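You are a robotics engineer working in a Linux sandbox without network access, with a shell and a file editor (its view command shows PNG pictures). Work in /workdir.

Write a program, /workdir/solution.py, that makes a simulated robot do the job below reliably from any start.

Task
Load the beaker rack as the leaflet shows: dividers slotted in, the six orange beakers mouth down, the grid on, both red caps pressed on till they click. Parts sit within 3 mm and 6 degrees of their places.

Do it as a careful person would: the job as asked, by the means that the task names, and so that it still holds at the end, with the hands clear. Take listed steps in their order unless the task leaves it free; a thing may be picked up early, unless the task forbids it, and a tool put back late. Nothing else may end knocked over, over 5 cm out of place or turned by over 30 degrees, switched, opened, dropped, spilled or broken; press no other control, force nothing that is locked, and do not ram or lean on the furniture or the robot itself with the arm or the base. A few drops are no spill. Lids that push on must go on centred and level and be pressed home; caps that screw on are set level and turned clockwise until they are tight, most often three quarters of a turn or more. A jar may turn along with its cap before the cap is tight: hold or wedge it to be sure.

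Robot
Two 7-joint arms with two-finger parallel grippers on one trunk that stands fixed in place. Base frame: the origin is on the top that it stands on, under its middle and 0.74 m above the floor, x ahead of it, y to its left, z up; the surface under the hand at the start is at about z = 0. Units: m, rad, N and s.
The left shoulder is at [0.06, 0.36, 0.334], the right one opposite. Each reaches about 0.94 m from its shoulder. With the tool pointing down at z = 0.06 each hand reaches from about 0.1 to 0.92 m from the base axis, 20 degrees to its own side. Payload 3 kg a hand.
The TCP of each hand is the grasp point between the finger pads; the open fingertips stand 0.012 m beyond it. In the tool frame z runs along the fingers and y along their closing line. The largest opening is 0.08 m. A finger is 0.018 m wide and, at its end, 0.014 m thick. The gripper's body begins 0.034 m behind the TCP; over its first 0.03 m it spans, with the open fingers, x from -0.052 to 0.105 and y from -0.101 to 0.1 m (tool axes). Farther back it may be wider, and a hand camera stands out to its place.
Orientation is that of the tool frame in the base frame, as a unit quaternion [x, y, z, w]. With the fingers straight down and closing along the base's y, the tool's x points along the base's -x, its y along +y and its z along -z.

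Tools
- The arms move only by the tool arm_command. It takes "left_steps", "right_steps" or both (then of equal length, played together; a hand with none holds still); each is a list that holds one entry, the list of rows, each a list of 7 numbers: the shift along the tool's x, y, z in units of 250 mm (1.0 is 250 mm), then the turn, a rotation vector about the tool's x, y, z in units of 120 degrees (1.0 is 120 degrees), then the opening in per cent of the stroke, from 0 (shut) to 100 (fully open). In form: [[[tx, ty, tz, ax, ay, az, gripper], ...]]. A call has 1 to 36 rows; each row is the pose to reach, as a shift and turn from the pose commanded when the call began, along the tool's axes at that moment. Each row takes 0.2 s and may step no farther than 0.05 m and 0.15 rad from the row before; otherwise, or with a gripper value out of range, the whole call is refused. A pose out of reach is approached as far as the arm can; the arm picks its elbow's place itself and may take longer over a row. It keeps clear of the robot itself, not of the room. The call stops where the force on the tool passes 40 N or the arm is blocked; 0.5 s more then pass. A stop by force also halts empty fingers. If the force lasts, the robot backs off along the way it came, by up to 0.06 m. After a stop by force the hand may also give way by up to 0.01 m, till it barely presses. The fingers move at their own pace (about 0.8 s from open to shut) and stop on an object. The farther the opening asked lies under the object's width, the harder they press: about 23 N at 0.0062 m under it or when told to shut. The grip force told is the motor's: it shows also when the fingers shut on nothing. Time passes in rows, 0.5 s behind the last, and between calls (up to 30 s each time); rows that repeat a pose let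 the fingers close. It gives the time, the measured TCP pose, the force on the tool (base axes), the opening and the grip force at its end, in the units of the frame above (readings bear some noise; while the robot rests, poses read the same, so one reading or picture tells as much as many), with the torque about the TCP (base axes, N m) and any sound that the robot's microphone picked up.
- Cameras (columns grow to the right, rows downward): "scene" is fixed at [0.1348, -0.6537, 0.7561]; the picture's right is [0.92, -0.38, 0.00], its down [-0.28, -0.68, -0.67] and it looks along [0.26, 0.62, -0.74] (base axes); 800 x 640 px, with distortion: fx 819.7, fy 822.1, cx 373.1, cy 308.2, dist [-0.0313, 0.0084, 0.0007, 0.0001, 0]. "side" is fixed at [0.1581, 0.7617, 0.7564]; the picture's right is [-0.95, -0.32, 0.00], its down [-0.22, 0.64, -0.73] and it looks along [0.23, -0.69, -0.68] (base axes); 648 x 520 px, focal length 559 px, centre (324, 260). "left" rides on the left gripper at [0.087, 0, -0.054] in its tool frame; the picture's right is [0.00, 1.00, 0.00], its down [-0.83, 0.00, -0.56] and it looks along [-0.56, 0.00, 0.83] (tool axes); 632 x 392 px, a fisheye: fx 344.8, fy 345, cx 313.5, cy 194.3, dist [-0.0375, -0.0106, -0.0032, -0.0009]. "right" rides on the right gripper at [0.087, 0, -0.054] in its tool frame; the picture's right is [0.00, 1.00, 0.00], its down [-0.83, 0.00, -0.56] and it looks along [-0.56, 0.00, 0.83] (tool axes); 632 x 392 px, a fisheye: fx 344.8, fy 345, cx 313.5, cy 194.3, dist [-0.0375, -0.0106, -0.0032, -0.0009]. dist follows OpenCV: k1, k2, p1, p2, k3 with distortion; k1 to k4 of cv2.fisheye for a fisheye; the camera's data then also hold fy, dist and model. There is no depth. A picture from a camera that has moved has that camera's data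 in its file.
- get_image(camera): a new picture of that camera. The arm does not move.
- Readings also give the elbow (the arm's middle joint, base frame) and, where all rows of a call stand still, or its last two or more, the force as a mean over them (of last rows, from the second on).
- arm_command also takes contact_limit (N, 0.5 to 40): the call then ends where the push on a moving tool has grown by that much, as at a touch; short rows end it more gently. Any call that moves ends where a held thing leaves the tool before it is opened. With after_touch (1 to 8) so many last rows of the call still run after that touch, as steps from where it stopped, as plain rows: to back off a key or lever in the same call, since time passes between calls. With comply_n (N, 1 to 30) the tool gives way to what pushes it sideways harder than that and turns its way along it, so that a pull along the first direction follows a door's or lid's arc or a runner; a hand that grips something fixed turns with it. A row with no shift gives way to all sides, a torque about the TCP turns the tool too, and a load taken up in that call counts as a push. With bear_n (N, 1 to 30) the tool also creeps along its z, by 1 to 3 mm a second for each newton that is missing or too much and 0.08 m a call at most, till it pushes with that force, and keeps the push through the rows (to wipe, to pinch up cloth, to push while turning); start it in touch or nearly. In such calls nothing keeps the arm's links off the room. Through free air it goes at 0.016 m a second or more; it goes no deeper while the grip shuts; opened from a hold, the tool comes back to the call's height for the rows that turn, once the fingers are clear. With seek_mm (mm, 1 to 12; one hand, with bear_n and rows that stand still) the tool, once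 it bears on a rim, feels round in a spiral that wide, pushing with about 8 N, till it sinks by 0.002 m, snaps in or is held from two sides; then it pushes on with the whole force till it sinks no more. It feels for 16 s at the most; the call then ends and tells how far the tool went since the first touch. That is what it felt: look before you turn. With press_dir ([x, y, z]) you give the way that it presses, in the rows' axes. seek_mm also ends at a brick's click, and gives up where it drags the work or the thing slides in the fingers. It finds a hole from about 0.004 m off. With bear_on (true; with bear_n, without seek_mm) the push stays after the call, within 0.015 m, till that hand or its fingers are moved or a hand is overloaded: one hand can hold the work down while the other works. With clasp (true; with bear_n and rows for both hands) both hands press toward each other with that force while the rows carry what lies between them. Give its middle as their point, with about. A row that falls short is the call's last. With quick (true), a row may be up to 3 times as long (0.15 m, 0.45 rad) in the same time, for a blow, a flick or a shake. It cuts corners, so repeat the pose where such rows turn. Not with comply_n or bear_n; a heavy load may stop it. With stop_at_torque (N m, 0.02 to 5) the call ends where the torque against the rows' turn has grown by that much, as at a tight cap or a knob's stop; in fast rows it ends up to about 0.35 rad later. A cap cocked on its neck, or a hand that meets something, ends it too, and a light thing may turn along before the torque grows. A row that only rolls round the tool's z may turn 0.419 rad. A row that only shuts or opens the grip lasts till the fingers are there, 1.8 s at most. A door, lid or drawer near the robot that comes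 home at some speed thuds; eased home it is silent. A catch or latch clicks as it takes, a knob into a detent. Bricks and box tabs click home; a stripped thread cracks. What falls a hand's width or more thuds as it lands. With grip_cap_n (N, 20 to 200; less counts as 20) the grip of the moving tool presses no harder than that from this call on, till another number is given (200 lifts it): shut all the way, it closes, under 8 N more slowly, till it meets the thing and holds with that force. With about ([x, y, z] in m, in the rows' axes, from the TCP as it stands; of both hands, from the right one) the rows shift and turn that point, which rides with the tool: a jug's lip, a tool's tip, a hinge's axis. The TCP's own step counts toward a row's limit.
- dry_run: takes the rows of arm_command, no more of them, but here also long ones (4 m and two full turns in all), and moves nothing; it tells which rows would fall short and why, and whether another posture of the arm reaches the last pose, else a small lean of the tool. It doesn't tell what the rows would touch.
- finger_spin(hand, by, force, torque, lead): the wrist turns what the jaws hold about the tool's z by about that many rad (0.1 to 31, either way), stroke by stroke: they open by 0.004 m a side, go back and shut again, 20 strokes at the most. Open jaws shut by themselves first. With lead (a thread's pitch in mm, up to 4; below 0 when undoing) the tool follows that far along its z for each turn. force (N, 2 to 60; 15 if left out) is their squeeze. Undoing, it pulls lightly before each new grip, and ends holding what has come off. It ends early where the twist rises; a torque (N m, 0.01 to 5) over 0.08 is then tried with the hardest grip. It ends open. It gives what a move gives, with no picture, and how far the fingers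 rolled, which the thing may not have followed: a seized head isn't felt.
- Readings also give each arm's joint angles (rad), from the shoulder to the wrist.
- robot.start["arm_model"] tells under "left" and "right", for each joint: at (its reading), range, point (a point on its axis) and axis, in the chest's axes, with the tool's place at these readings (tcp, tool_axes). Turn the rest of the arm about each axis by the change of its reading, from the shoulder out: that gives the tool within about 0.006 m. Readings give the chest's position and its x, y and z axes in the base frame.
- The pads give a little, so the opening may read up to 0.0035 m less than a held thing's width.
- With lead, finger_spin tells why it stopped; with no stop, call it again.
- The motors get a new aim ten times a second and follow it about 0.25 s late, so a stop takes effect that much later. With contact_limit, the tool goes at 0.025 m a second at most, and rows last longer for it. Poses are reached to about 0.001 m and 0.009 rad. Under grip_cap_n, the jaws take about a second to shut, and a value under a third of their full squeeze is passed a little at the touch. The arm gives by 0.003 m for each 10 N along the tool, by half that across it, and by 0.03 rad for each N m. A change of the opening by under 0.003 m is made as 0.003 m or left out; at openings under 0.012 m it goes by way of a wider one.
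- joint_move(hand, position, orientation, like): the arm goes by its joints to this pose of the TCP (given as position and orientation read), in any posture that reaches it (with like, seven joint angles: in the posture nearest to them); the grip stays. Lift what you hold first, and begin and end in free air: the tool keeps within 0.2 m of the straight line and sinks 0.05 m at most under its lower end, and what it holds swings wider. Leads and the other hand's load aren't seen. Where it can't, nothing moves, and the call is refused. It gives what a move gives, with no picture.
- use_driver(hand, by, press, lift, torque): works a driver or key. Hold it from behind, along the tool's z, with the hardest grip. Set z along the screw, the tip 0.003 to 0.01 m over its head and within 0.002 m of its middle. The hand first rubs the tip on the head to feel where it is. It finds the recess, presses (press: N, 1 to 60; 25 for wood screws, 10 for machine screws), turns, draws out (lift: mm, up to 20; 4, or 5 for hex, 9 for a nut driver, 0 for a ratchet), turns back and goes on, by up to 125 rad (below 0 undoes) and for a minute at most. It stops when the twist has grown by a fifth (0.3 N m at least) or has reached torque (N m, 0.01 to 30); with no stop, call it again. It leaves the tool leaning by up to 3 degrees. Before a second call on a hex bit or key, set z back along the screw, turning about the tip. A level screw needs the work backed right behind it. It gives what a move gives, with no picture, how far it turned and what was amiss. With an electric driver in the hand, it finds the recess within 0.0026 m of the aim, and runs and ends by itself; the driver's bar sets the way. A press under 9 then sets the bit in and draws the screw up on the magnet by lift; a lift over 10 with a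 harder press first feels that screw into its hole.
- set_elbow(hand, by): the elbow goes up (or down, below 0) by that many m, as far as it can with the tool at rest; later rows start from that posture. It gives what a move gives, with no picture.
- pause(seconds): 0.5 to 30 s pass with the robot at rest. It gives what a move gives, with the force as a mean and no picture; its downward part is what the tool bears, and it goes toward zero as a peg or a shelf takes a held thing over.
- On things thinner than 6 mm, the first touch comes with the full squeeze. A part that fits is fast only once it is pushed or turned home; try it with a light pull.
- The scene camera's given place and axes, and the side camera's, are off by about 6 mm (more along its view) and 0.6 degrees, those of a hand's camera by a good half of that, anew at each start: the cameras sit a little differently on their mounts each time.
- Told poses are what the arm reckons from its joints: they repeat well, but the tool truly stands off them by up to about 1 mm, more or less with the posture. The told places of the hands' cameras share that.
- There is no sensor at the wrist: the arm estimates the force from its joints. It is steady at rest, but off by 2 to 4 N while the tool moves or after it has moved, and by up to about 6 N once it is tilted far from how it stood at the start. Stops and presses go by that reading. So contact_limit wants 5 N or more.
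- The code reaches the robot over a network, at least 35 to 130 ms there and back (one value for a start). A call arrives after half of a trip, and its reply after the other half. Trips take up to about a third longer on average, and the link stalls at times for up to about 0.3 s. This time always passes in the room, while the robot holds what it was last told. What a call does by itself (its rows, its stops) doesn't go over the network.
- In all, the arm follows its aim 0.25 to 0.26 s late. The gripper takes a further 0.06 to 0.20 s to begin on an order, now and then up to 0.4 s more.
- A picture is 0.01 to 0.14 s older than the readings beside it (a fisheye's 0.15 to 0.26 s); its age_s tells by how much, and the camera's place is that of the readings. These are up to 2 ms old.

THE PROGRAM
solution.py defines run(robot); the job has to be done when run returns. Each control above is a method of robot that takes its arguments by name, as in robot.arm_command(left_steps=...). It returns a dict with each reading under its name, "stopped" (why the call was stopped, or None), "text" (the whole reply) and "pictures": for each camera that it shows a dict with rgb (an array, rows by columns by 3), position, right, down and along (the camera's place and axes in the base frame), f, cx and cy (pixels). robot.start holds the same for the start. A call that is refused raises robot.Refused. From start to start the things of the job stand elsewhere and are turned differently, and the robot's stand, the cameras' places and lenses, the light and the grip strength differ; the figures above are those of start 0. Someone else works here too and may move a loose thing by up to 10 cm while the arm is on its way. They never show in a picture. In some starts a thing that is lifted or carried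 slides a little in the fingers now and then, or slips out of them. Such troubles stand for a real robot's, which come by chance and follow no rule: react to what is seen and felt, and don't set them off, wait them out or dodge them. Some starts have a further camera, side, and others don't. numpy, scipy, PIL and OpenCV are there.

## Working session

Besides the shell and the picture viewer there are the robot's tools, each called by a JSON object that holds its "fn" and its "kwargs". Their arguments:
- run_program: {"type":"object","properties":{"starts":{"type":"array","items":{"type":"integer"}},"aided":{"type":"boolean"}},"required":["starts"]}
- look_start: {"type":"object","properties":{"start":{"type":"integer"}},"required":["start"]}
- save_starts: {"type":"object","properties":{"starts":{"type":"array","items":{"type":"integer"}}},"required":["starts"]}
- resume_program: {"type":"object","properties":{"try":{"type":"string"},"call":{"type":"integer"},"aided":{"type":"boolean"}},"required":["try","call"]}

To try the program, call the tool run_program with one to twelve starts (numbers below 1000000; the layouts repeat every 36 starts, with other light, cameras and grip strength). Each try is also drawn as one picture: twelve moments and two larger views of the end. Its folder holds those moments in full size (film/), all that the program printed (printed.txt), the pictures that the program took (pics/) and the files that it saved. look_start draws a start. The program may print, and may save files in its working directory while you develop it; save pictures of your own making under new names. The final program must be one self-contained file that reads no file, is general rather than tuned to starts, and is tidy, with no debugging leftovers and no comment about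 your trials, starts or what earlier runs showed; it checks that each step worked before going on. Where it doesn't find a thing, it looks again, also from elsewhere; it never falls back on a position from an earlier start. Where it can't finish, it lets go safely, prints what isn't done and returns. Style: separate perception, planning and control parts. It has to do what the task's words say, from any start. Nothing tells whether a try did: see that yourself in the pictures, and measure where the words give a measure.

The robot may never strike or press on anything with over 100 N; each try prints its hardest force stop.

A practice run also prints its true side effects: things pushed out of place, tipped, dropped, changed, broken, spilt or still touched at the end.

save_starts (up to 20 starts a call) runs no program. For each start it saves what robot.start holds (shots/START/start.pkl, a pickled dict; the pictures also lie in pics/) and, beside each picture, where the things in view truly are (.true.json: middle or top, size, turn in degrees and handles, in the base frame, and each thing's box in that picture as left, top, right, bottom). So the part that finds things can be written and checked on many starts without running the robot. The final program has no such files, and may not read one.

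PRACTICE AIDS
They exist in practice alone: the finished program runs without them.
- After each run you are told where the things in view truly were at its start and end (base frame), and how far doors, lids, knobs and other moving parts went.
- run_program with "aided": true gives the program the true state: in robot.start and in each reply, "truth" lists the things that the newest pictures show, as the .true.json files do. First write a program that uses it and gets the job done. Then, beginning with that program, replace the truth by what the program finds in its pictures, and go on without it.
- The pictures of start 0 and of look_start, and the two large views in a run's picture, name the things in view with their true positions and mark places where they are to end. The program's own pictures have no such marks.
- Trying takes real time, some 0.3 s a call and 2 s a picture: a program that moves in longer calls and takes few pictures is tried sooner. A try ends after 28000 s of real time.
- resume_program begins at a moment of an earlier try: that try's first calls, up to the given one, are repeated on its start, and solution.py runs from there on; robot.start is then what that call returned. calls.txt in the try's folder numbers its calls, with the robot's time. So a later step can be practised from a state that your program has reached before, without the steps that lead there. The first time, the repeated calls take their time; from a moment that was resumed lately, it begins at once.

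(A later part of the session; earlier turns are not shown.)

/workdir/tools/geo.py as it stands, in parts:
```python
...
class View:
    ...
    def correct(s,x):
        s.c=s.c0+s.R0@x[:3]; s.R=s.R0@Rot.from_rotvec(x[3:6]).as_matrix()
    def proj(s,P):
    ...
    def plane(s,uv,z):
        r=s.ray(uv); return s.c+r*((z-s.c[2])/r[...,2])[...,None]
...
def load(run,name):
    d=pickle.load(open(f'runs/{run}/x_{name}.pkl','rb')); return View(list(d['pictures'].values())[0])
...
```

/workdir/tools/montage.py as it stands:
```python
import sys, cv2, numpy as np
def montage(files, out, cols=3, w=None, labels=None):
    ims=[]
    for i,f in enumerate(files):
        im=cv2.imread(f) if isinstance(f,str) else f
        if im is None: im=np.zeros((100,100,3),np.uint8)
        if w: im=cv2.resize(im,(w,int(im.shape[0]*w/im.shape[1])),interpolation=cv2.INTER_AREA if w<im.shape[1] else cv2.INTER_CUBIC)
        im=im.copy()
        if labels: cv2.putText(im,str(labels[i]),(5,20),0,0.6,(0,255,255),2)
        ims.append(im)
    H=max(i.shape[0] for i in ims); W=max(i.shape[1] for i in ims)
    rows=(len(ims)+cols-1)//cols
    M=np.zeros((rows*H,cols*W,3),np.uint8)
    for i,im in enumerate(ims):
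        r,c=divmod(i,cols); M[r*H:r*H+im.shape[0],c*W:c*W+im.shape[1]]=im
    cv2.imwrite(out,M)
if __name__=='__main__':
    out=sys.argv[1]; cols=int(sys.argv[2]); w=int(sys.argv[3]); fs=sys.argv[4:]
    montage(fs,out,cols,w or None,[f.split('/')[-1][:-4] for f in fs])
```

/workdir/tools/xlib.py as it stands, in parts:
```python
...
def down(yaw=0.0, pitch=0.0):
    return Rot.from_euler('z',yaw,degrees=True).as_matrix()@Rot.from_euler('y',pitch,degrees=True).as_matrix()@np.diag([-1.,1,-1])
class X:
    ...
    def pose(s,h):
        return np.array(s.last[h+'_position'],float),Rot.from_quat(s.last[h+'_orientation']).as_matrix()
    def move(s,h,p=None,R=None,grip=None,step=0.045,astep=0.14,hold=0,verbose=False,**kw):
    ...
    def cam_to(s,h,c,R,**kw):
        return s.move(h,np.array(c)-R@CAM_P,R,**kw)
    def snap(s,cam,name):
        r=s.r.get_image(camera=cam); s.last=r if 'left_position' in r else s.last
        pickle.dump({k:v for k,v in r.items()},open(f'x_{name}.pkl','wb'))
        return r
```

View /workdir/tmp/a.png

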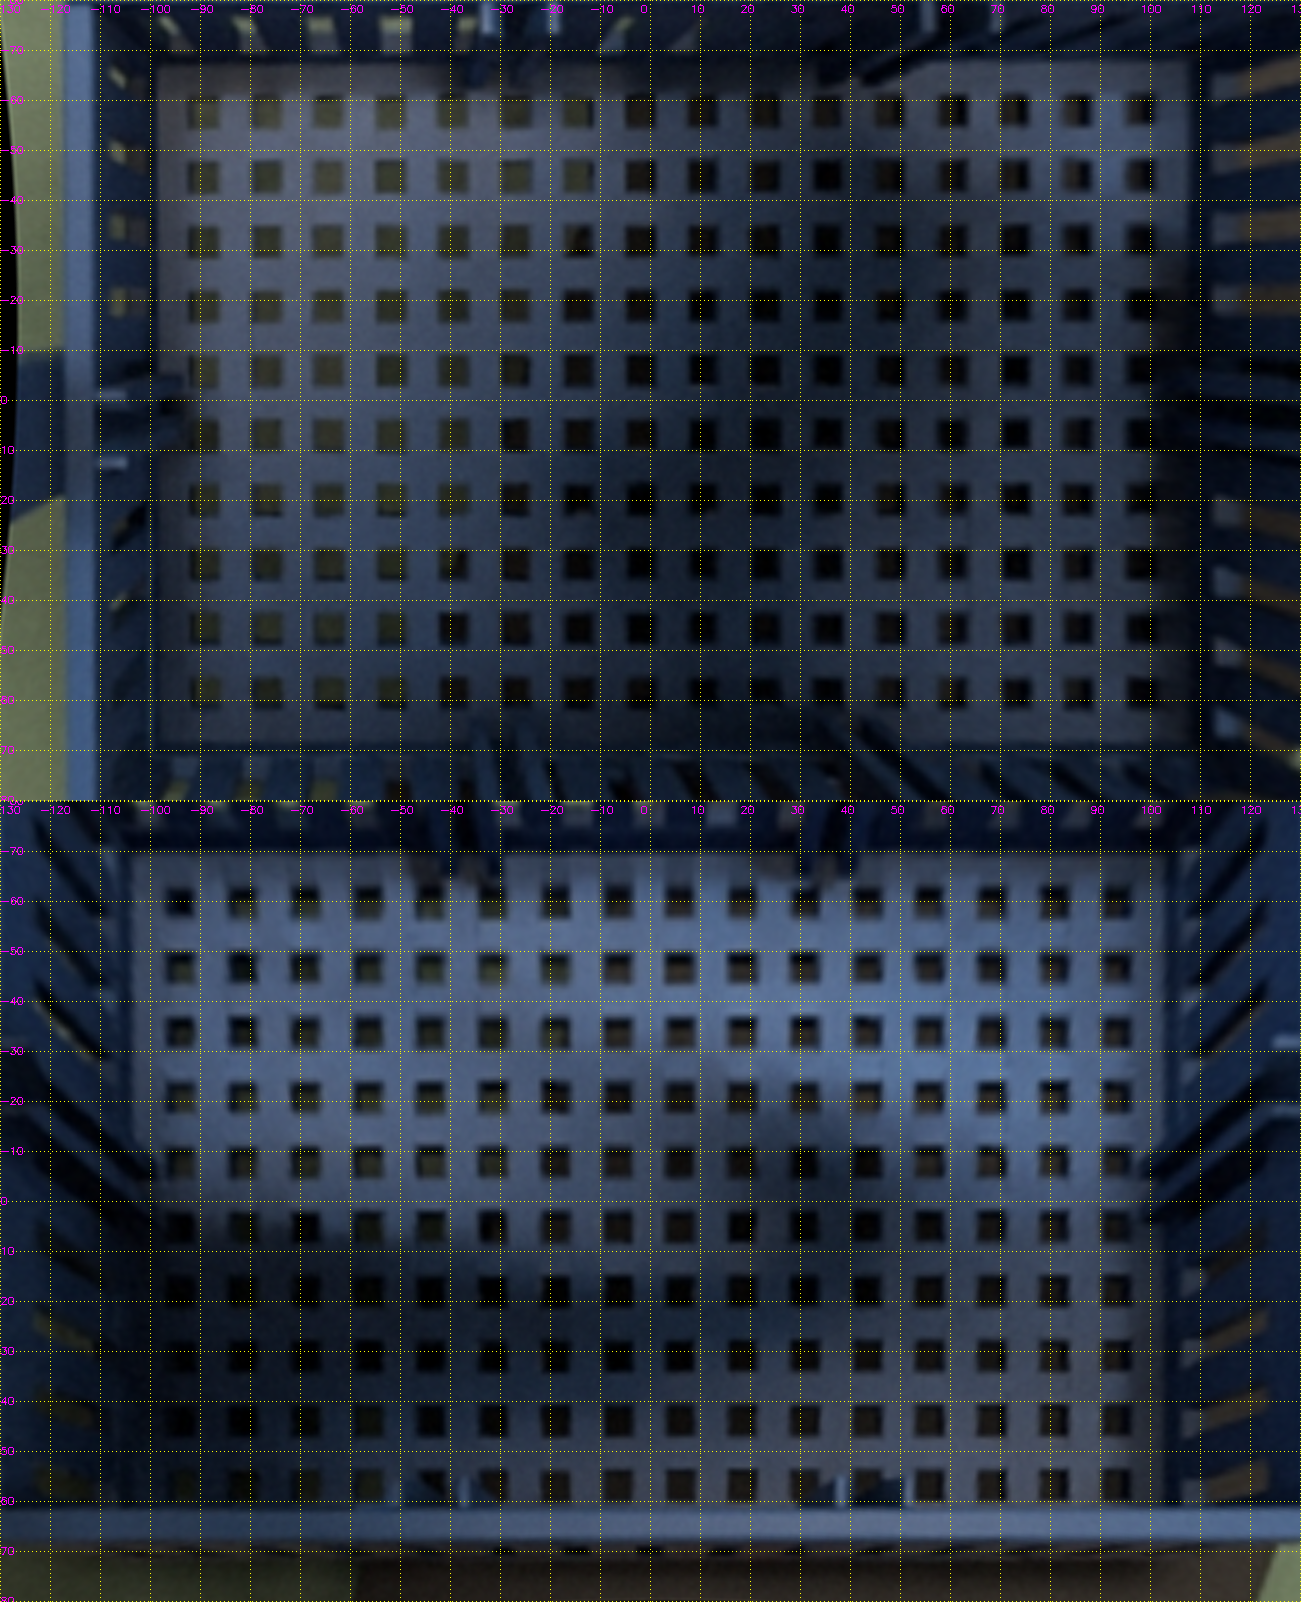

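```bash
cd /workdir; cat > tools/ba0.py <<'E'
import sys; sys.path.insert(0,'tools')
from geo import *
from scipy.optimize import least_squares
from scipy import ndimage as ndi
np.set_printoptions(precision=3,suppress=True,linewidth=200)
names=['rack0','rack1','rack2','rack3','rack4']
V=[load('004_start6',n) for n in names]
I,J=np.meshgrid(np.arange(16)-7.5,np.arange(10)-4.5); I=I.ravel();J=J.ravel()
def holes(x):
    R=Rot.from_euler('xyz',x[9:12]).as_matrix()
    return np.c_[I*x[12],J*x[13],0*I]@R.T+x[6:9],R
x=np.r_[0,0,0,0,0,0,0.255,-0.011,0.007,0,0,np.radians(20),0.0125,0.0129]
def measure(v,P,R,rad):
    res=0.00025; n=int((0.0058+rad)/res); u=np.arange(-n,n+1)*res
    out=[];ok=[]
    m=int(0.0058/res); t=np.arange(-m,m+1)*res
    T=-((abs(t)[:,None]<0.003)&(abs(t)[None]<0.003)).astype(np.float32); T=cv2.GaussianBlur(T,(0,0),2)
    B=np.log(v.rgb[...,2].astype(np.float32)+10)
    for p in P:
        uv=v.proj(p+u[None,:,None]*R[:,0]+u[:,None,None]*R[:,1]).astype(np.float32)
        if uv.min()<1 or uv[...,0].max()>630 or uv[...,1].max()>390: out.append([0,0]);ok.append(False);continue
        c=cv2.matchTemplate(cv2.remap(B,uv[...,0],uv[...,1],cv2.INTER_CUBIC),T,cv2.TM_CCOEFF_NORMED)
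        i,j=np.unravel_index(c.argmax(),c.shape)
        if min(i,j)==0 or max(i,j)==len(c)-1 or c[i,j]<0.88: out.append([0,0]);ok.append(False);continue
        di=0.5*(c[i-1,j]-c[i+1,j])/(c[i-1,j]-2*c[i,j]+c[i+1,j]); dj=0.5*(c[i,j-1]-c[i,j+1])/(c[i,j-1]-2*c[i,j]+c[i,j+1])
        h=(len(c)-1)/2
        out.append(v.proj(p+(j+dj-h)*res*R[:,0]+(i+di-h)*res*R[:,1])); ok.append(True)
    return np.array(out),np.array(ok)
x[:3]=[0,0.003,0]
e=np.zeros((5,6))
for it,rad in enumerate([0.005,0.003,0.002,0.002]):
    P,R=holes(x)
    for v,d in zip(V,e): v.correct(x[:6]+d)
    M=[measure(v,P,R,rad) for v in V]
    def f(y):
        P,R=holes(y); r=[]; e=y[14:].reshape(5,6)
        for v,(uv,ok),d in zip(V,M,e):
            v.correct(y[:6]+d); r.append((v.proj(P[ok])-uv[ok]).ravel())
        return np.concatenate(r+[(e*[1e3,1e3,1e3,500,500,500]).ravel()*(10 if it<2 else 1)])
    s=least_squares(f,np.r_[x,e.ravel()],loss='soft_l1',f_scale=0.5,x_scale=0.001); x=s.x[:14]; e=s.x[14:].reshape(5,6)
    print([m[1].sum() for m in M],np.median(abs(s.fun)),x*1e3,np.degrees(x[11]))
print(e*1e3)
pickle.dump((x,e),open('tmp/ba0.pkl','wb'))
E
python3 tools/ba0.py
```

```text
[np.int64(12), np.int64(16), np.int64(35), np.int64(102), np.int64(42)] 0.25969743313740423 [  1.706  26.56    6.091  85.313  15.353  -3.402 248.238  -7.638  10.934 -27.903  14.098 362.081  12.465  12.595] 20.745709543153374
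[np.int64(81), np.int64(49), np.int64(64), np.int64(146), np.int64(114)] 0.14788113103955425 [  0.576   7.793   8.319  15.813  18.983 -38.269 250.971  -9.27    9.749  -8.848  -2.857 394.443  12.008  12.412] 22.599914913286398
[np.int64(132), np.int64(131), np.int64(132), np.int64(145), np.int64(124)] 0.10106079293051096 [  3.24    0.914  12.922   0.397   6.661 -15.12  249.415  -8.734   6.784   1.168  -1.079 368.537  11.9    12.332] 21.115602857340985
[np.int64(132), np.int64(130), np.int64(127), np.int64(144), np.int64(123)] 0.10002102006632185 [  3.33    0.953  12.932   0.565   6.17  -14.317 249.391  -8.724   6.822   0.987  -0.992 367.573  11.898  12.33 ] 21.060363693433796
[[ 0.862 -0.36   0.04   0.226  0.414  1.093]
 [-0.769  1.728 -1.421 -0.413 -0.46  -1.188]
 [-0.251 -0.29   0.339  0.176 -0.353  0.231]
 [-0.039 -0.896 -0.48   1.032  0.804 -1.606]
 [ 0.289  9.854  4.608 -1.069 -0.268  0.859]]
```

```bash
cd /workdir; python3 - <<'E'
s=open('tools/ba0.py').read()
s=s.replace("x[:3]=[0,0.003,0]","x[:3]=[0,0.0015,0]").replace("[0.005,0.003,0.002,0.002]","[0.005,0.004,0.003,0.002,0.002]").replace("10 if it<2","1 if it<2")
s=s.replace("    def f(y):","""    if it==0:
        for k,(v,(uv,ok)) in enumerate(zip(V,M)):
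            d=(v.plane(uv[ok],0.007)-P[ok])@R*1e3
            print(names[k],ok.sum(),np.percentile(d[:,0],[5,50,95]),np.percentile(d[:,1],[5,50,95]))
    def f(y):""").replace("x[:3]=[0,0.0015,0]","x[:3]=[0,-0.0015,0]")
open('tools/ba0.py','w').write(s)
E
python3 tools/ba0.py
```

```text
rack0 141 [1.673 2.509 3.726] [-0.912 -0.427  0.038]
rack1 137 [2.48  2.807 3.117] [-0.662 -0.433 -0.199]
rack2 132 [2.198 2.514 2.837] [0.1   0.5   0.924]
rack3 146 [-0.75  -0.262  0.075] [-0.428 -0.092  0.302]
rack4 141 [-1.828 -0.141  1.257] [0.882 1.759 3.324]
[np.int64(141), np.int64(137), np.int64(132), np.int64(146), np.int64(141)] 0.10386533580164325 [ -1.715  -2.473   3.432   1.168   2.557  -8.504 256.407 -11.597   8.522   1.135  -1.286 360.894  12.162  12.607] 20.677676679243984
[np.int64(138), np.int64(136), np.int64(132), np.int64(145), np.int64(139)] 0.1024578999024186 [ -1.717  -2.556   3.547   0.978   2.613  -9.119 256.407 -11.598   8.445   1.162  -1.549 361.473  12.159  12.603] 20.710902441802055
[np.int64(138), np.int64(135), np.int64(133), np.int64(145), np.int64(139)] 0.10141897628767538 [ -1.74   -2.539   3.56    1.043   2.75   -9.379 256.411 -11.589   8.444   1.08   -1.589 361.748  12.158  12.603] 20.726630449154143
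[np.int64(138), np.int64(135), np.int64(135), np.int64(145), np.int64(139)] 0.10168168633344976 [ -1.738  -2.531   3.552   1.051   2.725  -9.193 256.411 -11.587   8.455   1.077  -1.508 361.54   12.158  12.603] 20.714739859084215
[np.int64(138), np.int64(135), np.int64(135), np.int64(145), np.int64(139)] 0.10148724390981556 [ -1.738  -2.531   3.552   1.052   2.723  -9.19  256.411 -11.587   8.455   1.077  -1.507 361.536  12.158  12.603] 20.71450362178346
[[-0.005  0.102  0.033 -0.22  -0.199  1.293]
 [ 0.05  -0.159  0.088  0.197  0.139 -0.678]
 [ 0.003 -0.056  0.056  0.172 -0.123  0.247]
 [ 0.018  0.211 -0.095  0.241  0.826 -1.832]
 [-0.066 -0.089 -0.083 -0.415 -0.514  0.447]]
```

```bash
cd /workdir; python3 - <<'E'
s=open('tools/xlib.py').read()
s=s.replace("pickle.dump({k:v for k,v in r.items()},open","pickle.dump({**s.last,**r},open")
s+='''
    def aim(s,h,target,yaw,pitch,dist,**kw):
        R=down(yaw,pitch); al=R@np.array([-0.563,0,0.826])
        return s.cam_to(h,np.array(target)-al*dist,R,**kw)
'''
open('tools/xlib.py','w').write(s)
E
cat tools/xlib.py > solution.py; cat >> solution.py <<'E'
def run(robot):
    x=X(robot)
    for h in('right','left'):
        p,R=x.pose(h); x.move(h,[p[0],p[1],0.40])
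    x.move('left',[0.42,0.45,0.40])
    x.move('right',[0.42,-0.2,0.40])
    T=np.array([0.255,-0.011,0.007])
    for h,sg in(('right',1),('left',-1)):
        k=0
        for yaw,pitch,dist,off in [(0,20,0.34,(0,0)),(0,20,0.24,(0,0)),(0,20,0.24,(0,0.07)),(0,20,0.24,(0,-0.07)),(0,0,0.25,(0.02,0)),(45,0,0.25,(0,0)),(90,0,0.25,(0,0)),(135,0,0.25,(0,0)),(180,0,0.25,(0,0)),(180,0,0.33,(0,0)),(120,15,0.25,(0,0)),(60,25,0.22,(0,0)),(60,-10,0.28,(0,0)),(-30,0,0.27,(0,0)),(-70,0,0.27,(0,0)),(-20,0,0.27,(0,0))]:
            x.aim(h,T+[*off,0],yaw*sg,pitch,dist,hold=2); x.snap(h,f'cal_{h}{k}'); k+=1
        x.move(h,[0.42,-0.45*sg,0.40],down(0,0))
    # gripper seen from the other hand
    x.move('left',[0.40,0.10,0.25],down(0,0))
    x.aim('right',[0.40,0.10,0.28],90,-45,0.30,hold=2); x.snap('right','grip0')
    x.move('left',[0.40,0.10,0.25],down(-90,0),grip=30,hold=2); x.snap('right','grip1'); x.snap('left','own30')
    x.move('left',[0.40,0.10,0.25],down(-90,0),grip=0,hold=4); x.snap('right','grip2'); x.snap('left','own0')
    x.move('left',[0.335,0.228,0.15],down(0,0),grip=30)
    x.move('left',[0.335,0.228,0.060],down(0,0),contact_limit=6,verbose=True)
    x.move('left',grip=0,hold=4,verbose=True); x.snap('left','owndiv0')
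    x.move('left',[0.335,0.228,0.15],down(0,0),step=0.02)
    x.move('left',[0.40,0.10,0.25],down(0,0),hold=2); x.snap('left','owndiv1')
    x.aim('right',[0.40,0.10,0.22],90,-45,0.20,hold=2); x.snap('right','held0')
    x.aim('right',[0.40,0.10,0.22],70,-35,0.20,hold=2); x.snap('right','held1')
E
```

```text
(no output)
```

{"fn": "run_program", "kwargs": {"starts": [6], "aided": true}}

```text
start 6: the program ran to its end; ended at 118 s after 90 calls; force stops 1, the hardest at 43 N; side effects: br long is still touched; picture: runs/005_start6/film.png
truly, at the start (base frame, m): small blue beaker rack middle [0.255, -0.011, 0.057], turned -160.0 degrees; long divider middle [0.335, 0.228, 0.036], turned 0.0 degrees; short divider middle [0.335, 0.28, 0.036], turned 0.0 degrees; short divider middle [0.335, 0.332, 0.036], turned 0.0 degrees; orange beaker middle [0.247, -0.168, 0.04], turned 3.0 degrees; orange beaker middle [0.133, -0.215, 0.04], turned 2.0 degrees; orange beaker middle [0.348, -0.169, 0.04], turned -2.0 degrees; orange beaker middle [0.299, -0.29, 0.04], turned -28.0 degrees; orange beaker middle [0.458, -0.164, 0.04], turned -30.0 degrees; orange beaker middle [0.473, -0.287, 0.04], turned 11.0 degrees; hold-down grid middle [0.48, 0.035, 0.014], turned -93.0 degrees; red locking cap middle [0.386, 0.446, 0.01], turned -124.0 degrees; red locking cap middle [0.181, 0.185, 0.01], turned 24.0 degrees; beaker rack leaflet middle [0.648, -0.013, 0.133], turned -90.0 degrees
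truly, at the end (base frame, m): small blue beaker rack middle [0.255, -0.011, 0.057], turned -160.0 degrees; long divider middle [0.402, 0.106, 0.224], turned 1.0 degrees; short divider middle [0.335, 0.28, 0.036], turned 0.0 degrees; short divider middle [0.335, 0.332, 0.036], turned 0.0 degrees; orange beaker middle [0.247, -0.168, 0.04], turned 3.0 degrees; orange beaker middle [0.133, -0.215, 0.04], turned 2.0 degrees; orange beaker middle [0.348, -0.169, 0.04], turned -2.0 degrees; orange beaker middle [0.299, -0.29, 0.04], turned -28.0 degrees; orange beaker middle [0.458, -0.164, 0.04], turned -30.0 degrees; orange beaker middle [0.473, -0.287, 0.04], turned 11.0 degrees; hold-down grid middle [0.48, 0.035, 0.014], turned -93.0 degrees; red locking cap middle [0.386, 0.446, 0.01], turned -124.0 degrees; red locking cap middle [0.181, 0.185, 0.01], turned 24.0 degrees; beaker rack leaflet middle [0.648, -0.013, 0.133], turned -90.0 degrees
-0.454, 0.101, 0.756]
left_elbow: [0.1671, 0.3431, 0.6417]
right_position: [0.3991, -0.095, 0.3602]
right_orientation: [0.655, -0.651, -0.271, -0.271]
right_ft_force: [-2.0, -2.5, 0.4]
right_moment: [0.09, -0.25, -0.2]
right_width: 0.08
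right_finger_force: 0.0
right_joint angles: [0.452, -0.525, 0.012, 2.655, 0.979, 0.876, -1.717]
right_elbow: [-0.0192, -0.3969, 0.6488]
left joints allow a turn about the tool's z of: [1.222, -2.443]
chest position: [0.0, 0.0001, 0.3341]
chest axes: [[1.0, 0.0, 0.0], [0.0, 1.0, 0.0], [0.0, 0.0, 1.0]]
left to [0.3351 0.2279 0.0608] err mm [0. 0. 0.] rot [0. 0. 0.] stop None F [-0.3, 0.0, -0.4] w 0.0035 23.0 q [-0.262, 0.093, 0.569, 2.974, -0.454, 0.101, 0.756] t 109.5 []
time: 109.5
left_position: [0.3351, 0.2279, 0.0608]
left_orientation: [0.001, 1.0, -0.003, -0.002]
left_ft_force: [-0.3, 0.0, -0.4]
left_mean force: [-0.27, 0.04, -0.45]
left_moment: [-0.02, -0.06, 0.16]
left_width: 0.0035
left_finger_force: 23.0
left_joint angles: [-0.262, 0.093, 0.569, 2.974, -0.454, 0.101, 0.756]
left_elbow: [0.1671, 0.3431, 0.6417]
right_position: [0.3991, -0.095, 0.3601]
right_orientation: [0.655, -0.651, -0.271, -0.271]
right_ft_force: [-2.0, -2.6, 0.4]
right_mean force: [-2.03, -2.55, 0.34]
right_moment: [0.09, -0.25, -0.2]
right_width: 0.08
right_finger_force: 0.0
right_joint angles: [0.452, -0.525, 0.012, 2.655, 0.979, 0.878, -1.717]
right_elbow: [-0.0192, -0.3969, 0.6488]
left joints allow a turn about the tool's z of: [1.222, -2.443]
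chest position: [0.0, 0.0001, 0.3341]
chest axes: [[1.0, 0.0, 0.0], [0.0, 1.0, 0.0], [0.0, 0.0, 1.0]]
left to [0.335 0.228 0.15 ] err mm [-0.9 -0.4  0.2] rot [ 0.11  0.11 -0.11] stop None F [-1.0, 0.1, -1.7] w 0.0035 23.3 q [-0.188, -0.468, 0.822, 2.986, 0.639, 0.585, 0.019] t 111.4 []
left to [0.4  0.1  0.25] err mm [ 0.5 -0.5 -0.1] rot [0.11 0.   0.11] stop None F [-1.0, -0.3, -1.4] w 0.0035 23.4 q [-0.316, -0.414, 0.97, 2.55, 0.44, 0.887, 0.325] t 113.2 []
right to [0.4    0.0033 0.2805] err mm [ 1.6 -3.7  4.1] rot [ 1.57 -0.07 -0.47] stop None F [-1.0, -13.3, 7.9] w 0.08 0.0 q [0.604, -0.211, 0.122, 2.562, 1.33, 0.613, -1.918] t 114.9 []
right to [0.371  0.0204 0.2964] err mm [-3.4 -2.5 -1. ] rot [ 2.18  0.92 -1.73] stop stopped in row 5 (left hand): the force on the tool passed its limit at 43 N (the readings are from after the stop) (hand on the other arm); the commanded pose is now the measured one F [-2.7, -0.8, 0.0] w 0.08 0.1 q [1.162, -0.293, -0.216, 2.688, 0.742, 0.168, -0.944] t 117.8 []
```

```bash
cd /workdir; grep -E "^(left|right) to" runs/005_start6/printed.txt | cut -c1-250; python3 - <<'E'
import sys,cv2; sys.path.insert(0,'tools')
from montage import montage
from geo import *
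montage([load('005_start6',n).rgb[...,::-1] for n in ['grip0','grip1','grip2','own0','owndiv1','held0']],'tmp/c.png',2,948)
E
```

```text
right to [ 0.6181 -0.2486  0.4   ] err mm [-0.4  0.2  0.3] rot [ 0.   -0.11  0.  ] stop None F [-0.5, 0.2, -1.1] w 0.08 0.1 q [0.103, 0.023, 0.094, 1.862, -0.002, 1.255, 0.199] t 1.2 []
left to [0.6265 0.215  0.4   ] err mm [-0.5  0.4 -0.5] rot [ 0.   -0.11  0.  ] stop None F [-0.9, -0.6, -1.0] w 0.08 0.0 q [0.157, 0.072, 0.096, 1.805, -0.007, 1.265, 0.255] t 2.5 []
left to [0.42 0.45 0.4 ] err mm [ 0.  -0.1  0.4] rot [-0.23 -0.11 -0.11] stop None F [0.3, -0.2, -0.8] w 0.08 0.1 q [-0.047, -0.604, -0.166, 2.464, -0.094, 1.272, -0.157] t 4.5 []
right to [ 0.42 -0.2   0.4 ] err mm [ 0.2 -0.5 -0.2] rot [ 0.   -0.11  0.  ] stop None F [0.1, -1.4, -0.5] w 0.08 0.1 q [0.201, -0.527, 0.185, 2.409, 0.096, 1.253, 0.33] t 6.3 []
right to [ 0.2345 -0.011   0.2559] err mm [-0.2 -0.1  0.8] rot [ 0.23 -0.19 -0.04] stop None F [-0.4, 0.4, 0.6] w 0.08 0.1 q [0.466, -0.304, 0.513, 2.538, 0.475, 1.131, 0.681] t 8.7 []
right to [ 0.2591 -0.011   0.159 ] err mm [-0.6  0.1 -0.4] rot [-0.34  0.17  0.06] stop None F [0.1, -0.2, 0.9] w 0.08 0.0 q [0.429, -0.014, 0.536, 2.566, 0.396, 0.84, 0.66] t 10.5 []
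right to [0.2591 0.059  0.159 ] err mm [ 0.6 -0.   0.5] rot [0.13 0.28 0.09] stop None F [0.2, -0.1, 1.2] w 0.08 0.0 q [0.476, 0.152, 0.562, 2.384, 0.304, 0.833, 0.81] t 12.1 []
right to [ 0.2591 -0.081   0.159 ] err mm [-0.6  0.2  0.2] rot [-0.02 -0.19 -0.11] stop None F [1.7, 0.7, 1.1] w 0.08 0.1 q [0.389, -0.182, 0.483, 2.733, 0.461, 0.857, 0.504] t 14.0 []
right to [ 0.2213 -0.011   0.1595] err mm [ 0.  -0.1  0.3] rot [0.11 0.   0.  ] stop None F [-0.5, -0.2, -0.7] w 0.08 0.1 q [0.442, -0.199, 0.747, 2.768, 0.269, 0.536, 0.948] t 15.7 []
right to [ 0.217  -0.049   0.1595] err mm [-0.2 -0.4 -0.2] rot [-0.04  0.11  0.13] stop None F [0.3, -0.2, 0.2] w 0.08 0.0 q [0.62, -0.29, 0.553, 2.876, 0.304, 0.534, 0.105] t 18.2 []
right to [ 0.255  -0.0648  0.1595] err mm [ 0.5  0.1 -0.3] rot [ 0.    0.   -0.16] stop None F [-1.1, 1.1, -1.2] w 0.08 0.0 q [0.672, -0.25, 0.354, 2.864, 0.173, 0.518, -0.703] t 20.5 []
right to [ 0.293  -0.049   0.1595] err mm [-0.5 -0.1  0.5] rot [-0.21  0.09 -0.03] stop None F [-0.7, 0.1, -0.4] w 0.08 0.0 q [0.716, -0.145, 0.225, 2.758, 0.063, 0.527, -1.471] t 22.8 []
right to [ 0.3087 -0.011   0.1595] err mm [-0.   0.4  0.1] rot [-0.   -0.23  0.  ] stop None F [-0.7, -0.5, 0.2] w 0.08 0.1 q [0.761, -0.035, 0.194, 2.634, 0.009, 0.539, -2.196] t 25.2 []
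right to [ 0.3538 -0.011   0.2256] err mm [ 0.2 -0.7  0.1] rot [0.23 0.23 0.  ] stop None F [-0.3, -0.2, -1.2] w 0.08 0.2 q [0.721, -0.117, 0.148, 2.506, 0.031, 0.75, -2.297] t 26.7 []
right to [ 0.2612 -0.0218  0.1682] err mm [ 0.3 -0.  -0.7] rot [-0.11 -0.45  0.14] stop None F [1.6, -1.4, -0.6] w 0.08 0.1 q [0.689, -0.098, 0.415, 2.639, -0.274, 0.754, -0.78] t 29.4 []
right to [0.2653 0.0068 0.1383] err mm [ 0.1  0.5 -0.4] rot [-0.2   0.33 -0.19] stop None F [-0.1, -0.8, 1.5] w 0.08 0.1 q [0.672, 0.204, 0.386, 2.337, -0.073, 1.059, 0.072] t 32.2 []
right to [ 0.2048 -0.0979  0.1693] err mm [ 0.3 -0.6  0.2] rot [ 0.22 -0.08  0.14] stop None F [-1.7, -0.4, -0.1] w 0.08 0.0 q [0.222, -0.981, 1.215, 3.032, 1.297, 0.894, -0.791] t 35.6 []
right to [0.1987 0.0215 0.176 ] err mm [0.  0.2 0.2] rot [ 0.06  0.22 -0.02] stop None F [-1.0, -0.2, -0.7] w 0.08 0.0 q [-0.152, -0.82, 1.449, 2.609, 1.045, 1.0, 1.012] t 39.1 []
right to [0.2328 0.0501 0.176 ] err mm [ 0.  -0.1 -0. ] rot [-0.23 -0.12  0.11] stop None F [-0.4, 0.6, -1.7] w 0.08 0.1 q [-0.351, -0.881, 1.541, 2.482, 1.08, 1.061, 1.651] t 41.2 []
right to [0.1939 0.0112 0.176 ] err mm [-0.  -0.2 -0.3] rot [ 0.32 -0.17 -0.04] stop None F [-0.3, 1.1, -0.9] w 0.08 0.1 q [-0.087, -0.766, 1.408, 2.655, 1.009, 0.941, 0.864] t 43.8 []
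right to [ 0.42 -0.45  0.4 ] err mm [0.  0.1 0.9] rot [ 0.    0.11 -0.11] stop None F [-0.4, 1.0, -0.1] w 0.08 0.0 q [-0.468, -0.602, 0.185, 2.459, 0.108, 1.281, -0.344] t 47.1 []
left to [ 0.2345 -0.011   0.2559] err mm [0.1 0.4 0.7] rot [ 0.09  0.04 -0.13] stop None F [-0.3, -1.2, -0.3] w 0.08 0.0 q [0.4, -0.25, 0.604, 2.478, 0.475, 1.127, 0.71] t 50.5 []
left to [ 0.2591 -0.011   0.159 ] err mm [-0.1 -0.8 -0.4] rot [ 0.09  0.04 -0.13] stop None F [-1.1, -0.8, -0.8] w 0.08 0.0 q [0.37, 0.04, 0.621, 2.513, 0.365, 0.829, 0.712] t 52.2 []
left to [0.2591 0.059  0.159 ] err mm [-0.3  0.3 -0.1] rot [-0.41 -0.08  0.31] stop None F [-0.8, -2.5, 0.2] w 0.08 0.1 q [0.335, -0.138, 0.569, 2.686, 0.471, 0.85, 0.532] t 53.8 []
left to [ 0.2591 -0.081   0.159 ] err mm [ 0.3  0.1 -0.4] rot [ 0.11  0.04 -0.02] stop None F [-2.6, -2.2, -0.9] w 0.08 0.1 q [0.433, 0.215, 0.632, 2.325, 0.241, 0.831, 0.885] t 55.7 []
left to [ 0.2213 -0.011   0.1595] err mm [ 0.   0.2 -0.3] rot [ 0.23  0.11 -0.23] stop None F [-1.1, -0.6, -1.2] w 0.08 0.1 q [0.496, -0.122, 0.689, 2.705, 0.152, 0.538, 1.047] t 57.5 []
left to [0.217  0.027  0.1595] err mm [-0.3 -0.2  0. ] rot [-0.17  0.19  0.23] stop None F [-1.2, -1.0, -1.2] w 0.08 0.0 q [0.637, -0.225, 0.541, 2.819, 0.237, 0.525, 0.18] t 59.8 []
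left to [0.255  0.0427 0.1595] err mm [0.4 0.3 0.3] rot [-0.24 -0.24  0.16] stop None F [-1.6, -1.3, -0.2] w 0.08 0.1 q [0.684, -0.199, 0.365, 2.812, 0.14, 0.515, -0.649] t 62.1 []
left to [0.293  0.027  0.1595] err mm [-0.9  0.2 -0.2] rot [ 0.41 -0.08 -0.23] stop None F [-0.4, -1.5, -0.6] w 0.08 0.1 q [0.71, -0.094, 0.26, 2.704, 0.038, 0.534, -1.424] t 64.5 []
left to [ 0.3087 -0.011   0.1595] err mm [ 0.2 -0.4  0.7] rot [ 0.11 -0.11  0.11] stop None F [-2.0, -1.2, -1.8] w 0.08 0.1 q [0.73, 0.01, 0.25, 2.573, -0.01, 0.559, -2.15] t 66.8 []
left to [ 0.3538 -0.011   0.2256] err mm [ 0.5  0.1 -0.3] rot [-0.34  0.34  0.11] stop None F [-1.3, -1.7, -0.3] w 0.08 0.0 q [0.688, -0.066, 0.211, 2.449, 0.033, 0.757, -2.265] t 68.5 []
left to [ 2.612e-01 -2.000e-04  1.682e-01] err mm [ 0.3  0.7 -0.4] rot [ 0.09 -0.22  0.04] stop None F [-0.3, -0.9, 0.0] w 0.08 0.1 q [0.709, -0.042, 0.417, 2.574, -0.291, 0.777, -0.747] t 71.2 []
left to [ 0.2653 -0.0288  0.1383] err mm [-0.7 -0.7 -0.2] rot [ 0.04 -0.07 -0.13] stop None F [-0.4, -1.5, -1.3] w 0.08 0.0 q [0.712, 0.248, 0.372, 2.272, -0.082, 1.075, 0.099] t 73.9 []
left to [0.2048 0.0759 0.1693] err mm [0.6 0.9 0.7] rot [-0.01  0.05 -0.29] stop None F [0.4, 0.2, -1.2] w 0.08 0.1 q [0.51, -0.56, 0.845, 3.025, 0.867, 0.485, -0.518] t 77.0 []
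left to [ 0.1987 -0.0435  0.176 ] err mm [ 0.4 -0.8 -0.8] rot [0.08 0.14 0.13] stop None F [-1.1, -0.7, -0.7] w 0.08 0.1 q [-0.18, -0.571, 1.485, 2.571, 0.831, 0.822, 1.173] t 80.5 []
left to [ 0.2328 -0.0721  0.176 ] err mm [0.1 0.8 0.1] rot [ 0.07 -0.09 -0.11] stop None F [-1.1, -0.1, -0.7] w 0.08 0.0 q [-0.4, -0.712, 1.607, 2.436, 0.941, 0.937, 1.756] t 82.7 []
left to [ 0.1939 -0.0332  0.176 ] err mm [ 0.2 -0.4 -0.1] rot [-0.25  0.07  0.04] stop None F [-0.6, -0.5, -1.3] w 0.08 0.1 q [-0.098, -0.539, 1.419, 2.615, 0.799, 0.789, 1.021] t 85.2 []
left to [0.42 0.45 0.4 ] err mm [-1.9  0.6  0.6] rot [0.   0.23 0.34] stop None F [-0.9, -1.2, -1.1] w 0.08 0.1 q [-0.319, -0.597, 0.059, 2.464, 0.035, 1.278, -0.276] t 88.5 []
left to [0.4  0.1  0.25] err mm [-1.1 -0.3  0. ] rot [ 0.23 -0.34 -0.34] stop None F [-0.9, 0.6, -1.4] w 0.08 0.2 q [-0.073, -0.326, 0.735, 2.566, 0.283, 0.84, 0.436] t 91.0 []
right to [ 0.4    -0.0949  0.3591] err mm [-0.8  0.2  1. ] rot [ 0.08 -0.12  0.3 ] stop None F [-2.1, -2.5, 0.3] w 0.08 0.2 q [0.452, -0.525, 0.012, 2.655, 0.979, 0.876, -1.717] t 94.6 []
left to [0.4  0.1  0.25] err mm [ 0.4 -0.6 -0.1] rot [0.08 0.24 0.32] stop None F [-0.5, -0.6, -0.9] w 0.0246 0.0 q [0.18, -0.267, 0.476, 2.562, 0.166, 0.831, -1.037] t 98.1 []
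left to [0.4  0.1  0.25] err mm [ 0.5  0.  -0.1] rot [ 0.24 -0.08 -0.08] stop None F [-0.2, -0.6, -1.1] w 0.0 17.7 q [0.182, -0.271, 0.475, 2.566, 0.162, 0.824, -1.044] t 100.0 []
left to [0.335 0.228 0.15 ] err mm [-0.5  0.1 -1.1] rot [-0.11 -0.23  0.  ] stop None F [-0.8, -0.8, -0.2] w 0.024 0.0 q [-0.038, -0.412, 0.632, 3.004, 0.489, 0.525, 0.124] t 103.2 []
left to [0.335 0.228 0.06 ] err mm [ 0.1 -0.1  0.8] rot [-0.34  0.23 -0.11] stop None F [-0.1, 0.0, -0.4] w 0.024 0.1 q [-0.262, 0.093, 0.571, 2.974, -0.454, 0.101, 0.756] t 107.4 []
left to [0.3351 0.2279 0.0608] err mm [0. 0. 0.] rot [0. 0. 0.] stop None F [-0.3, 0.0, -0.4] w 0.0035 23.0 q [-0.262, 0.093, 0.569, 2.974, -0.454, 0.101, 0.756] t 109.5 []
left to [0.335 0.228 0.15 ] err mm [-0.9 -0.4  0.2] rot [ 0.11  0.11 -0.11] stop None F [-1.0, 0.1, -1.7] w 0.0035 23.3 q [-0.188, -0.468, 0.822, 2.986, 0.639, 0.585, 0.019] t 111.4 []
left to [0.4  0.1  0.25] err mm [ 0.5 -0.5 -0.1] rot [0.11 0.   0.11] stop None F [-1.0, -0.3, -1.4] w 0.0035 23.4 q [-0.316, -0.414, 0.97, 2.55, 0.44, 0.887, 0.325] t 113.2 []
right to [0.4    0.0033 0.2805] err mm [ 1.6 -3.7  4.1] rot [ 1.57 -0.07 -0.47] stop None F [-1.0, -13.3, 7.9] w 0.08 0.0 q [0.604, -0.211, 0.122, 2.562, 1.33, 0.613, -1.918] t 114.9 []
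right to [0.371  0.0204 0.2964] err mm [-3.4 -2.5 -1. ] rot [ 2.18  0.92 -1.73] stop stopped in row 5 (left hand): the force on the tool passed its limit at 43 N (the readings are from after the stop) (hand on the other arm); the commanded pose is no
```

View /workdir/tmp/c.png

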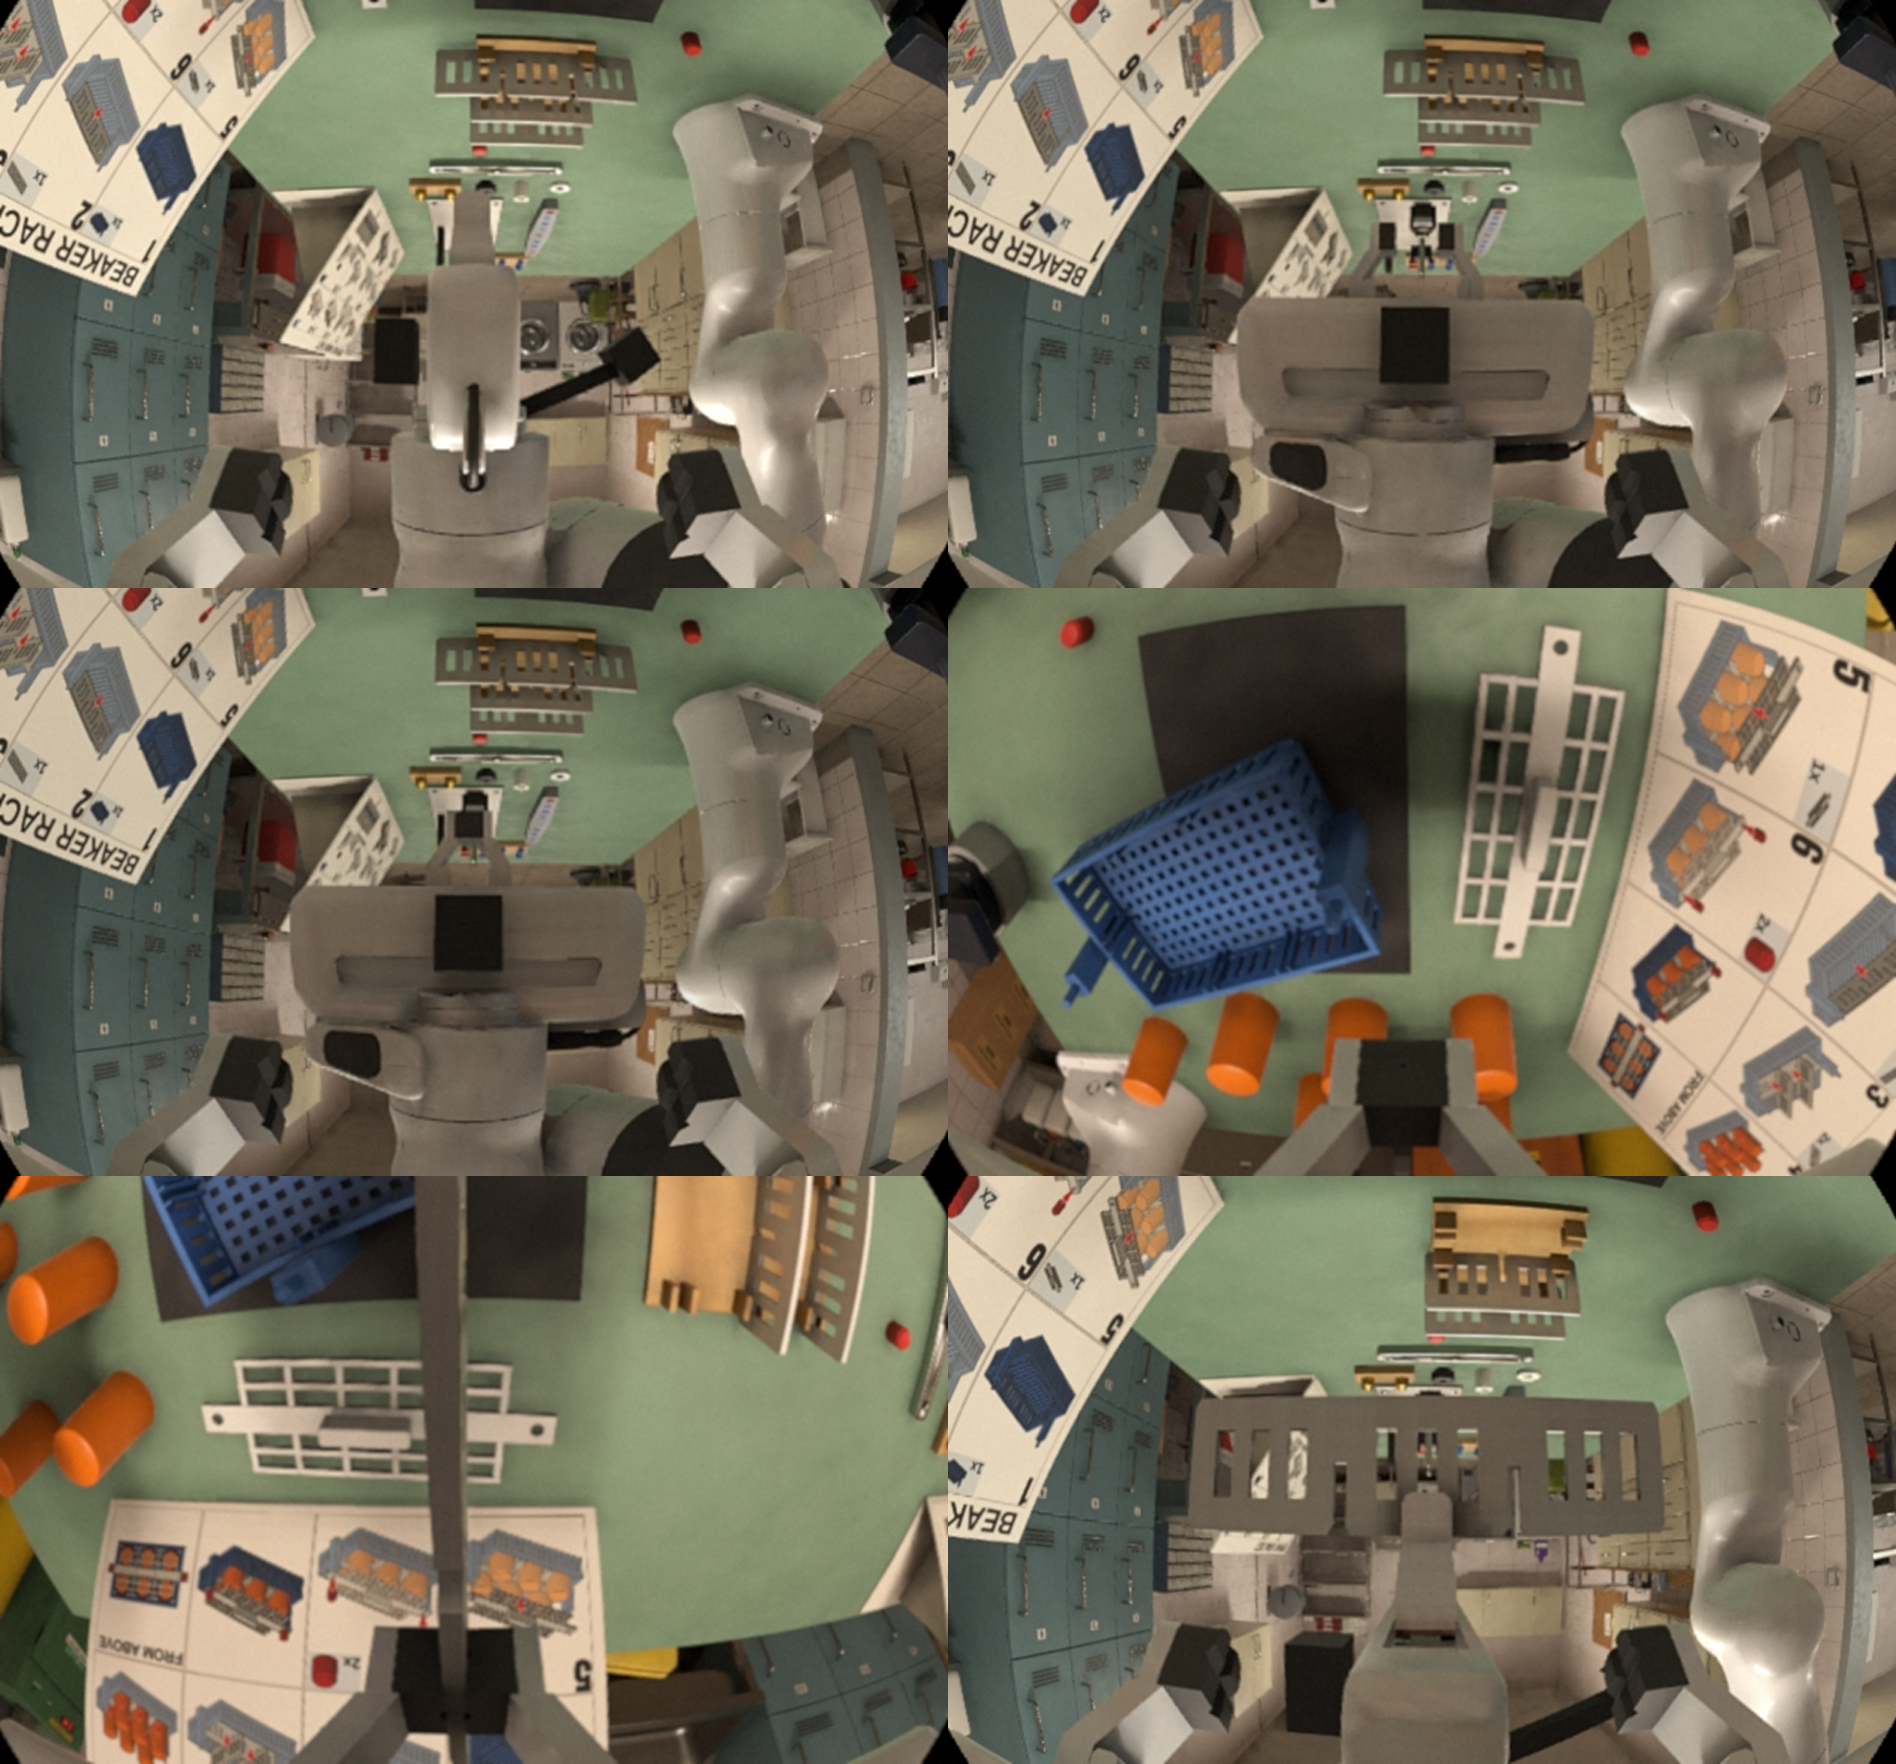

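```bash
cd /workdir; cat > tools/ba1.py <<'E'
import sys; sys.path.insert(0,'tools')
from geo import *
from scipy.optimize import least_squares
np.set_printoptions(precision=2,suppress=True,linewidth=200)
src=open('tools/ba0.py').read()
exec(src[src.index('def measure'):src.index('x[:3]=')])
I,J=np.meshgrid(np.arange(16)-7.5,np.arange(10)-4.5); I=I.ravel();J=J.ravel()
def holes(x):
    R=Rot.from_euler('xyz',x[3:6]).as_matrix()
    return np.c_[I*x[6],J*x[7],0*I]@R.T+x[:3],R
V=[load('005_start6',f'cal_{h}{k}') for h in('right','left') for k in range(16)]
H=[0]*16+[1]*16
x=np.r_[0.255,-0.011,0.007,0,0,np.radians(20),0.01215,0.0126]
he=np.array([[-1.7,-2.5,2,0,0,0],[3,-2,0,0,0,0]])*1e-3
M=[]
P,R=holes(x)
own=[]
for v,h in zip(V,H):
    best=None
    for dx in(-.004,0,.004):
      for dy in(-.004,0,.004):
        v.correct(he[h]+[dx,dy,0,0,0,0]); uv,ok=measure(v,P,R,0.003)
        if best is None or ok.sum()>best[0]: best=(ok.sum(),uv,ok)
    _,uv,ok=best; d=he[h].copy()
    for it in range(2):
        def f(d): v.correct(d); return (v.proj(P[ok])-uv[ok]).ravel()
        s=least_squares(f,d,loss='soft_l1',f_scale=0.3,x_scale=1e-3); d=s.x; v.correct(d); uv,ok=measure(v,P,R,0.002)
    print(h,ok.sum(),np.round(np.median(abs(s.fun)),3),d*1e3); M.append((uv,ok))
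pickle.dump(M,open('tmp/M1.pkl','wb'))
E
python3 tools/ba1.py
```

```text
0 141 0.073 [ 1.04 -3.47  4.94  2.78 -3.73  2.89]
0 139 0.094 [ 0.89 -3.95  4.6   0.5  -5.01  2.65]
0 143 0.075 [-0.14 -3.34  4.42  1.37 -0.72  2.51]
0 148 0.084 [ 0.6  -5.45  4.87 -2.68 -3.23  3.66]
0 144 0.078 [ 0.4  -4.08  4.11  1.77 -4.24  1.81]
0 137 0.069 [ 1.46 -3.66  5.04  1.65 -4.22  1.11]
0 124 0.06 [ 0.83 -2.25  5.42  3.44 -2.47  1.79]
0 131 0.057 [-0.74 -1.81  5.43  3.89 -0.06  2.76]
0 140 0.082 [-1.29 -3.21  5.48 -0.54 -1.13  2.8 ]
0 127 0.06 [-1.31 -3.98  5.93 -3.15 -0.16  3.16]
0 145 0.082 [ 0.27 -2.1   5.27  1.44 -2.06  3.57]
0 139 0.088 [ 1.56 -3.    5.05  0.54 -5.86  3.51]
0 112 0.056 [-6.08  3.07 11.61  1.01 -4.36  0.84]
0 135 0.067 [ 0.5  -3.6   4.17  3.29 -5.24  2.01]
0 121 0.081 [ 0.05 -3.23  3.96  4.17 -5.47  2.17]
0 143 0.076 [ 0.98 -3.89  4.    2.86 -5.03  1.91]
1 138 0.079 [ 2.64 -1.57  0.66 -4.6   2.67 11.96]
1 139 0.088 [ 3.35 -3.07  0.64 -8.37 -0.5  11.14]
1 141 0.089 [ 3.22 -2.67  0.23 -9.3   0.42 10.22]
1 142 0.098 [ 4.29 -3.72  0.7  -9.58 -3.88 10.4 ]
1 147 0.086 [ 3.59 -2.68  0.49 -6.45 -2.59 10.18]
1 134 0.077 [ 4.53 -2.25  0.38 -4.75 -6.12  9.39]
1 125 0.1 [ 4.41 -1.88  0.22 -4.08 -4.98  8.77]
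1 141 0.089 [  4.31  -3.85   0.46 -10.51  -5.52   8.75]
1 135 0.095 [  3.51  -3.96   0.39 -11.39  -3.26  10.69]
1 124 0.072 [  3.4   -3.86   0.64 -10.76  -2.26   9.33]
1 146 0.089 [  4.57  -4.     0.73 -11.95  -4.36   8.88]
1 142 0.093 [ 3.86 -3.1   1.01 -8.81 -2.73 10.33]
1 100 0.06 [ 4.82 -2.44  0.4  -5.91 -6.28  8.12]
1 134 0.066 [ 3.81 -2.79  0.44 -7.1  -2.87  9.02]
1 127 0.063 [ 4.11 -2.19  0.24 -6.62 -3.55  9.45]
1 133 0.082 [ 4.09 -2.64  0.42 -6.53 -3.76 10.05]
```

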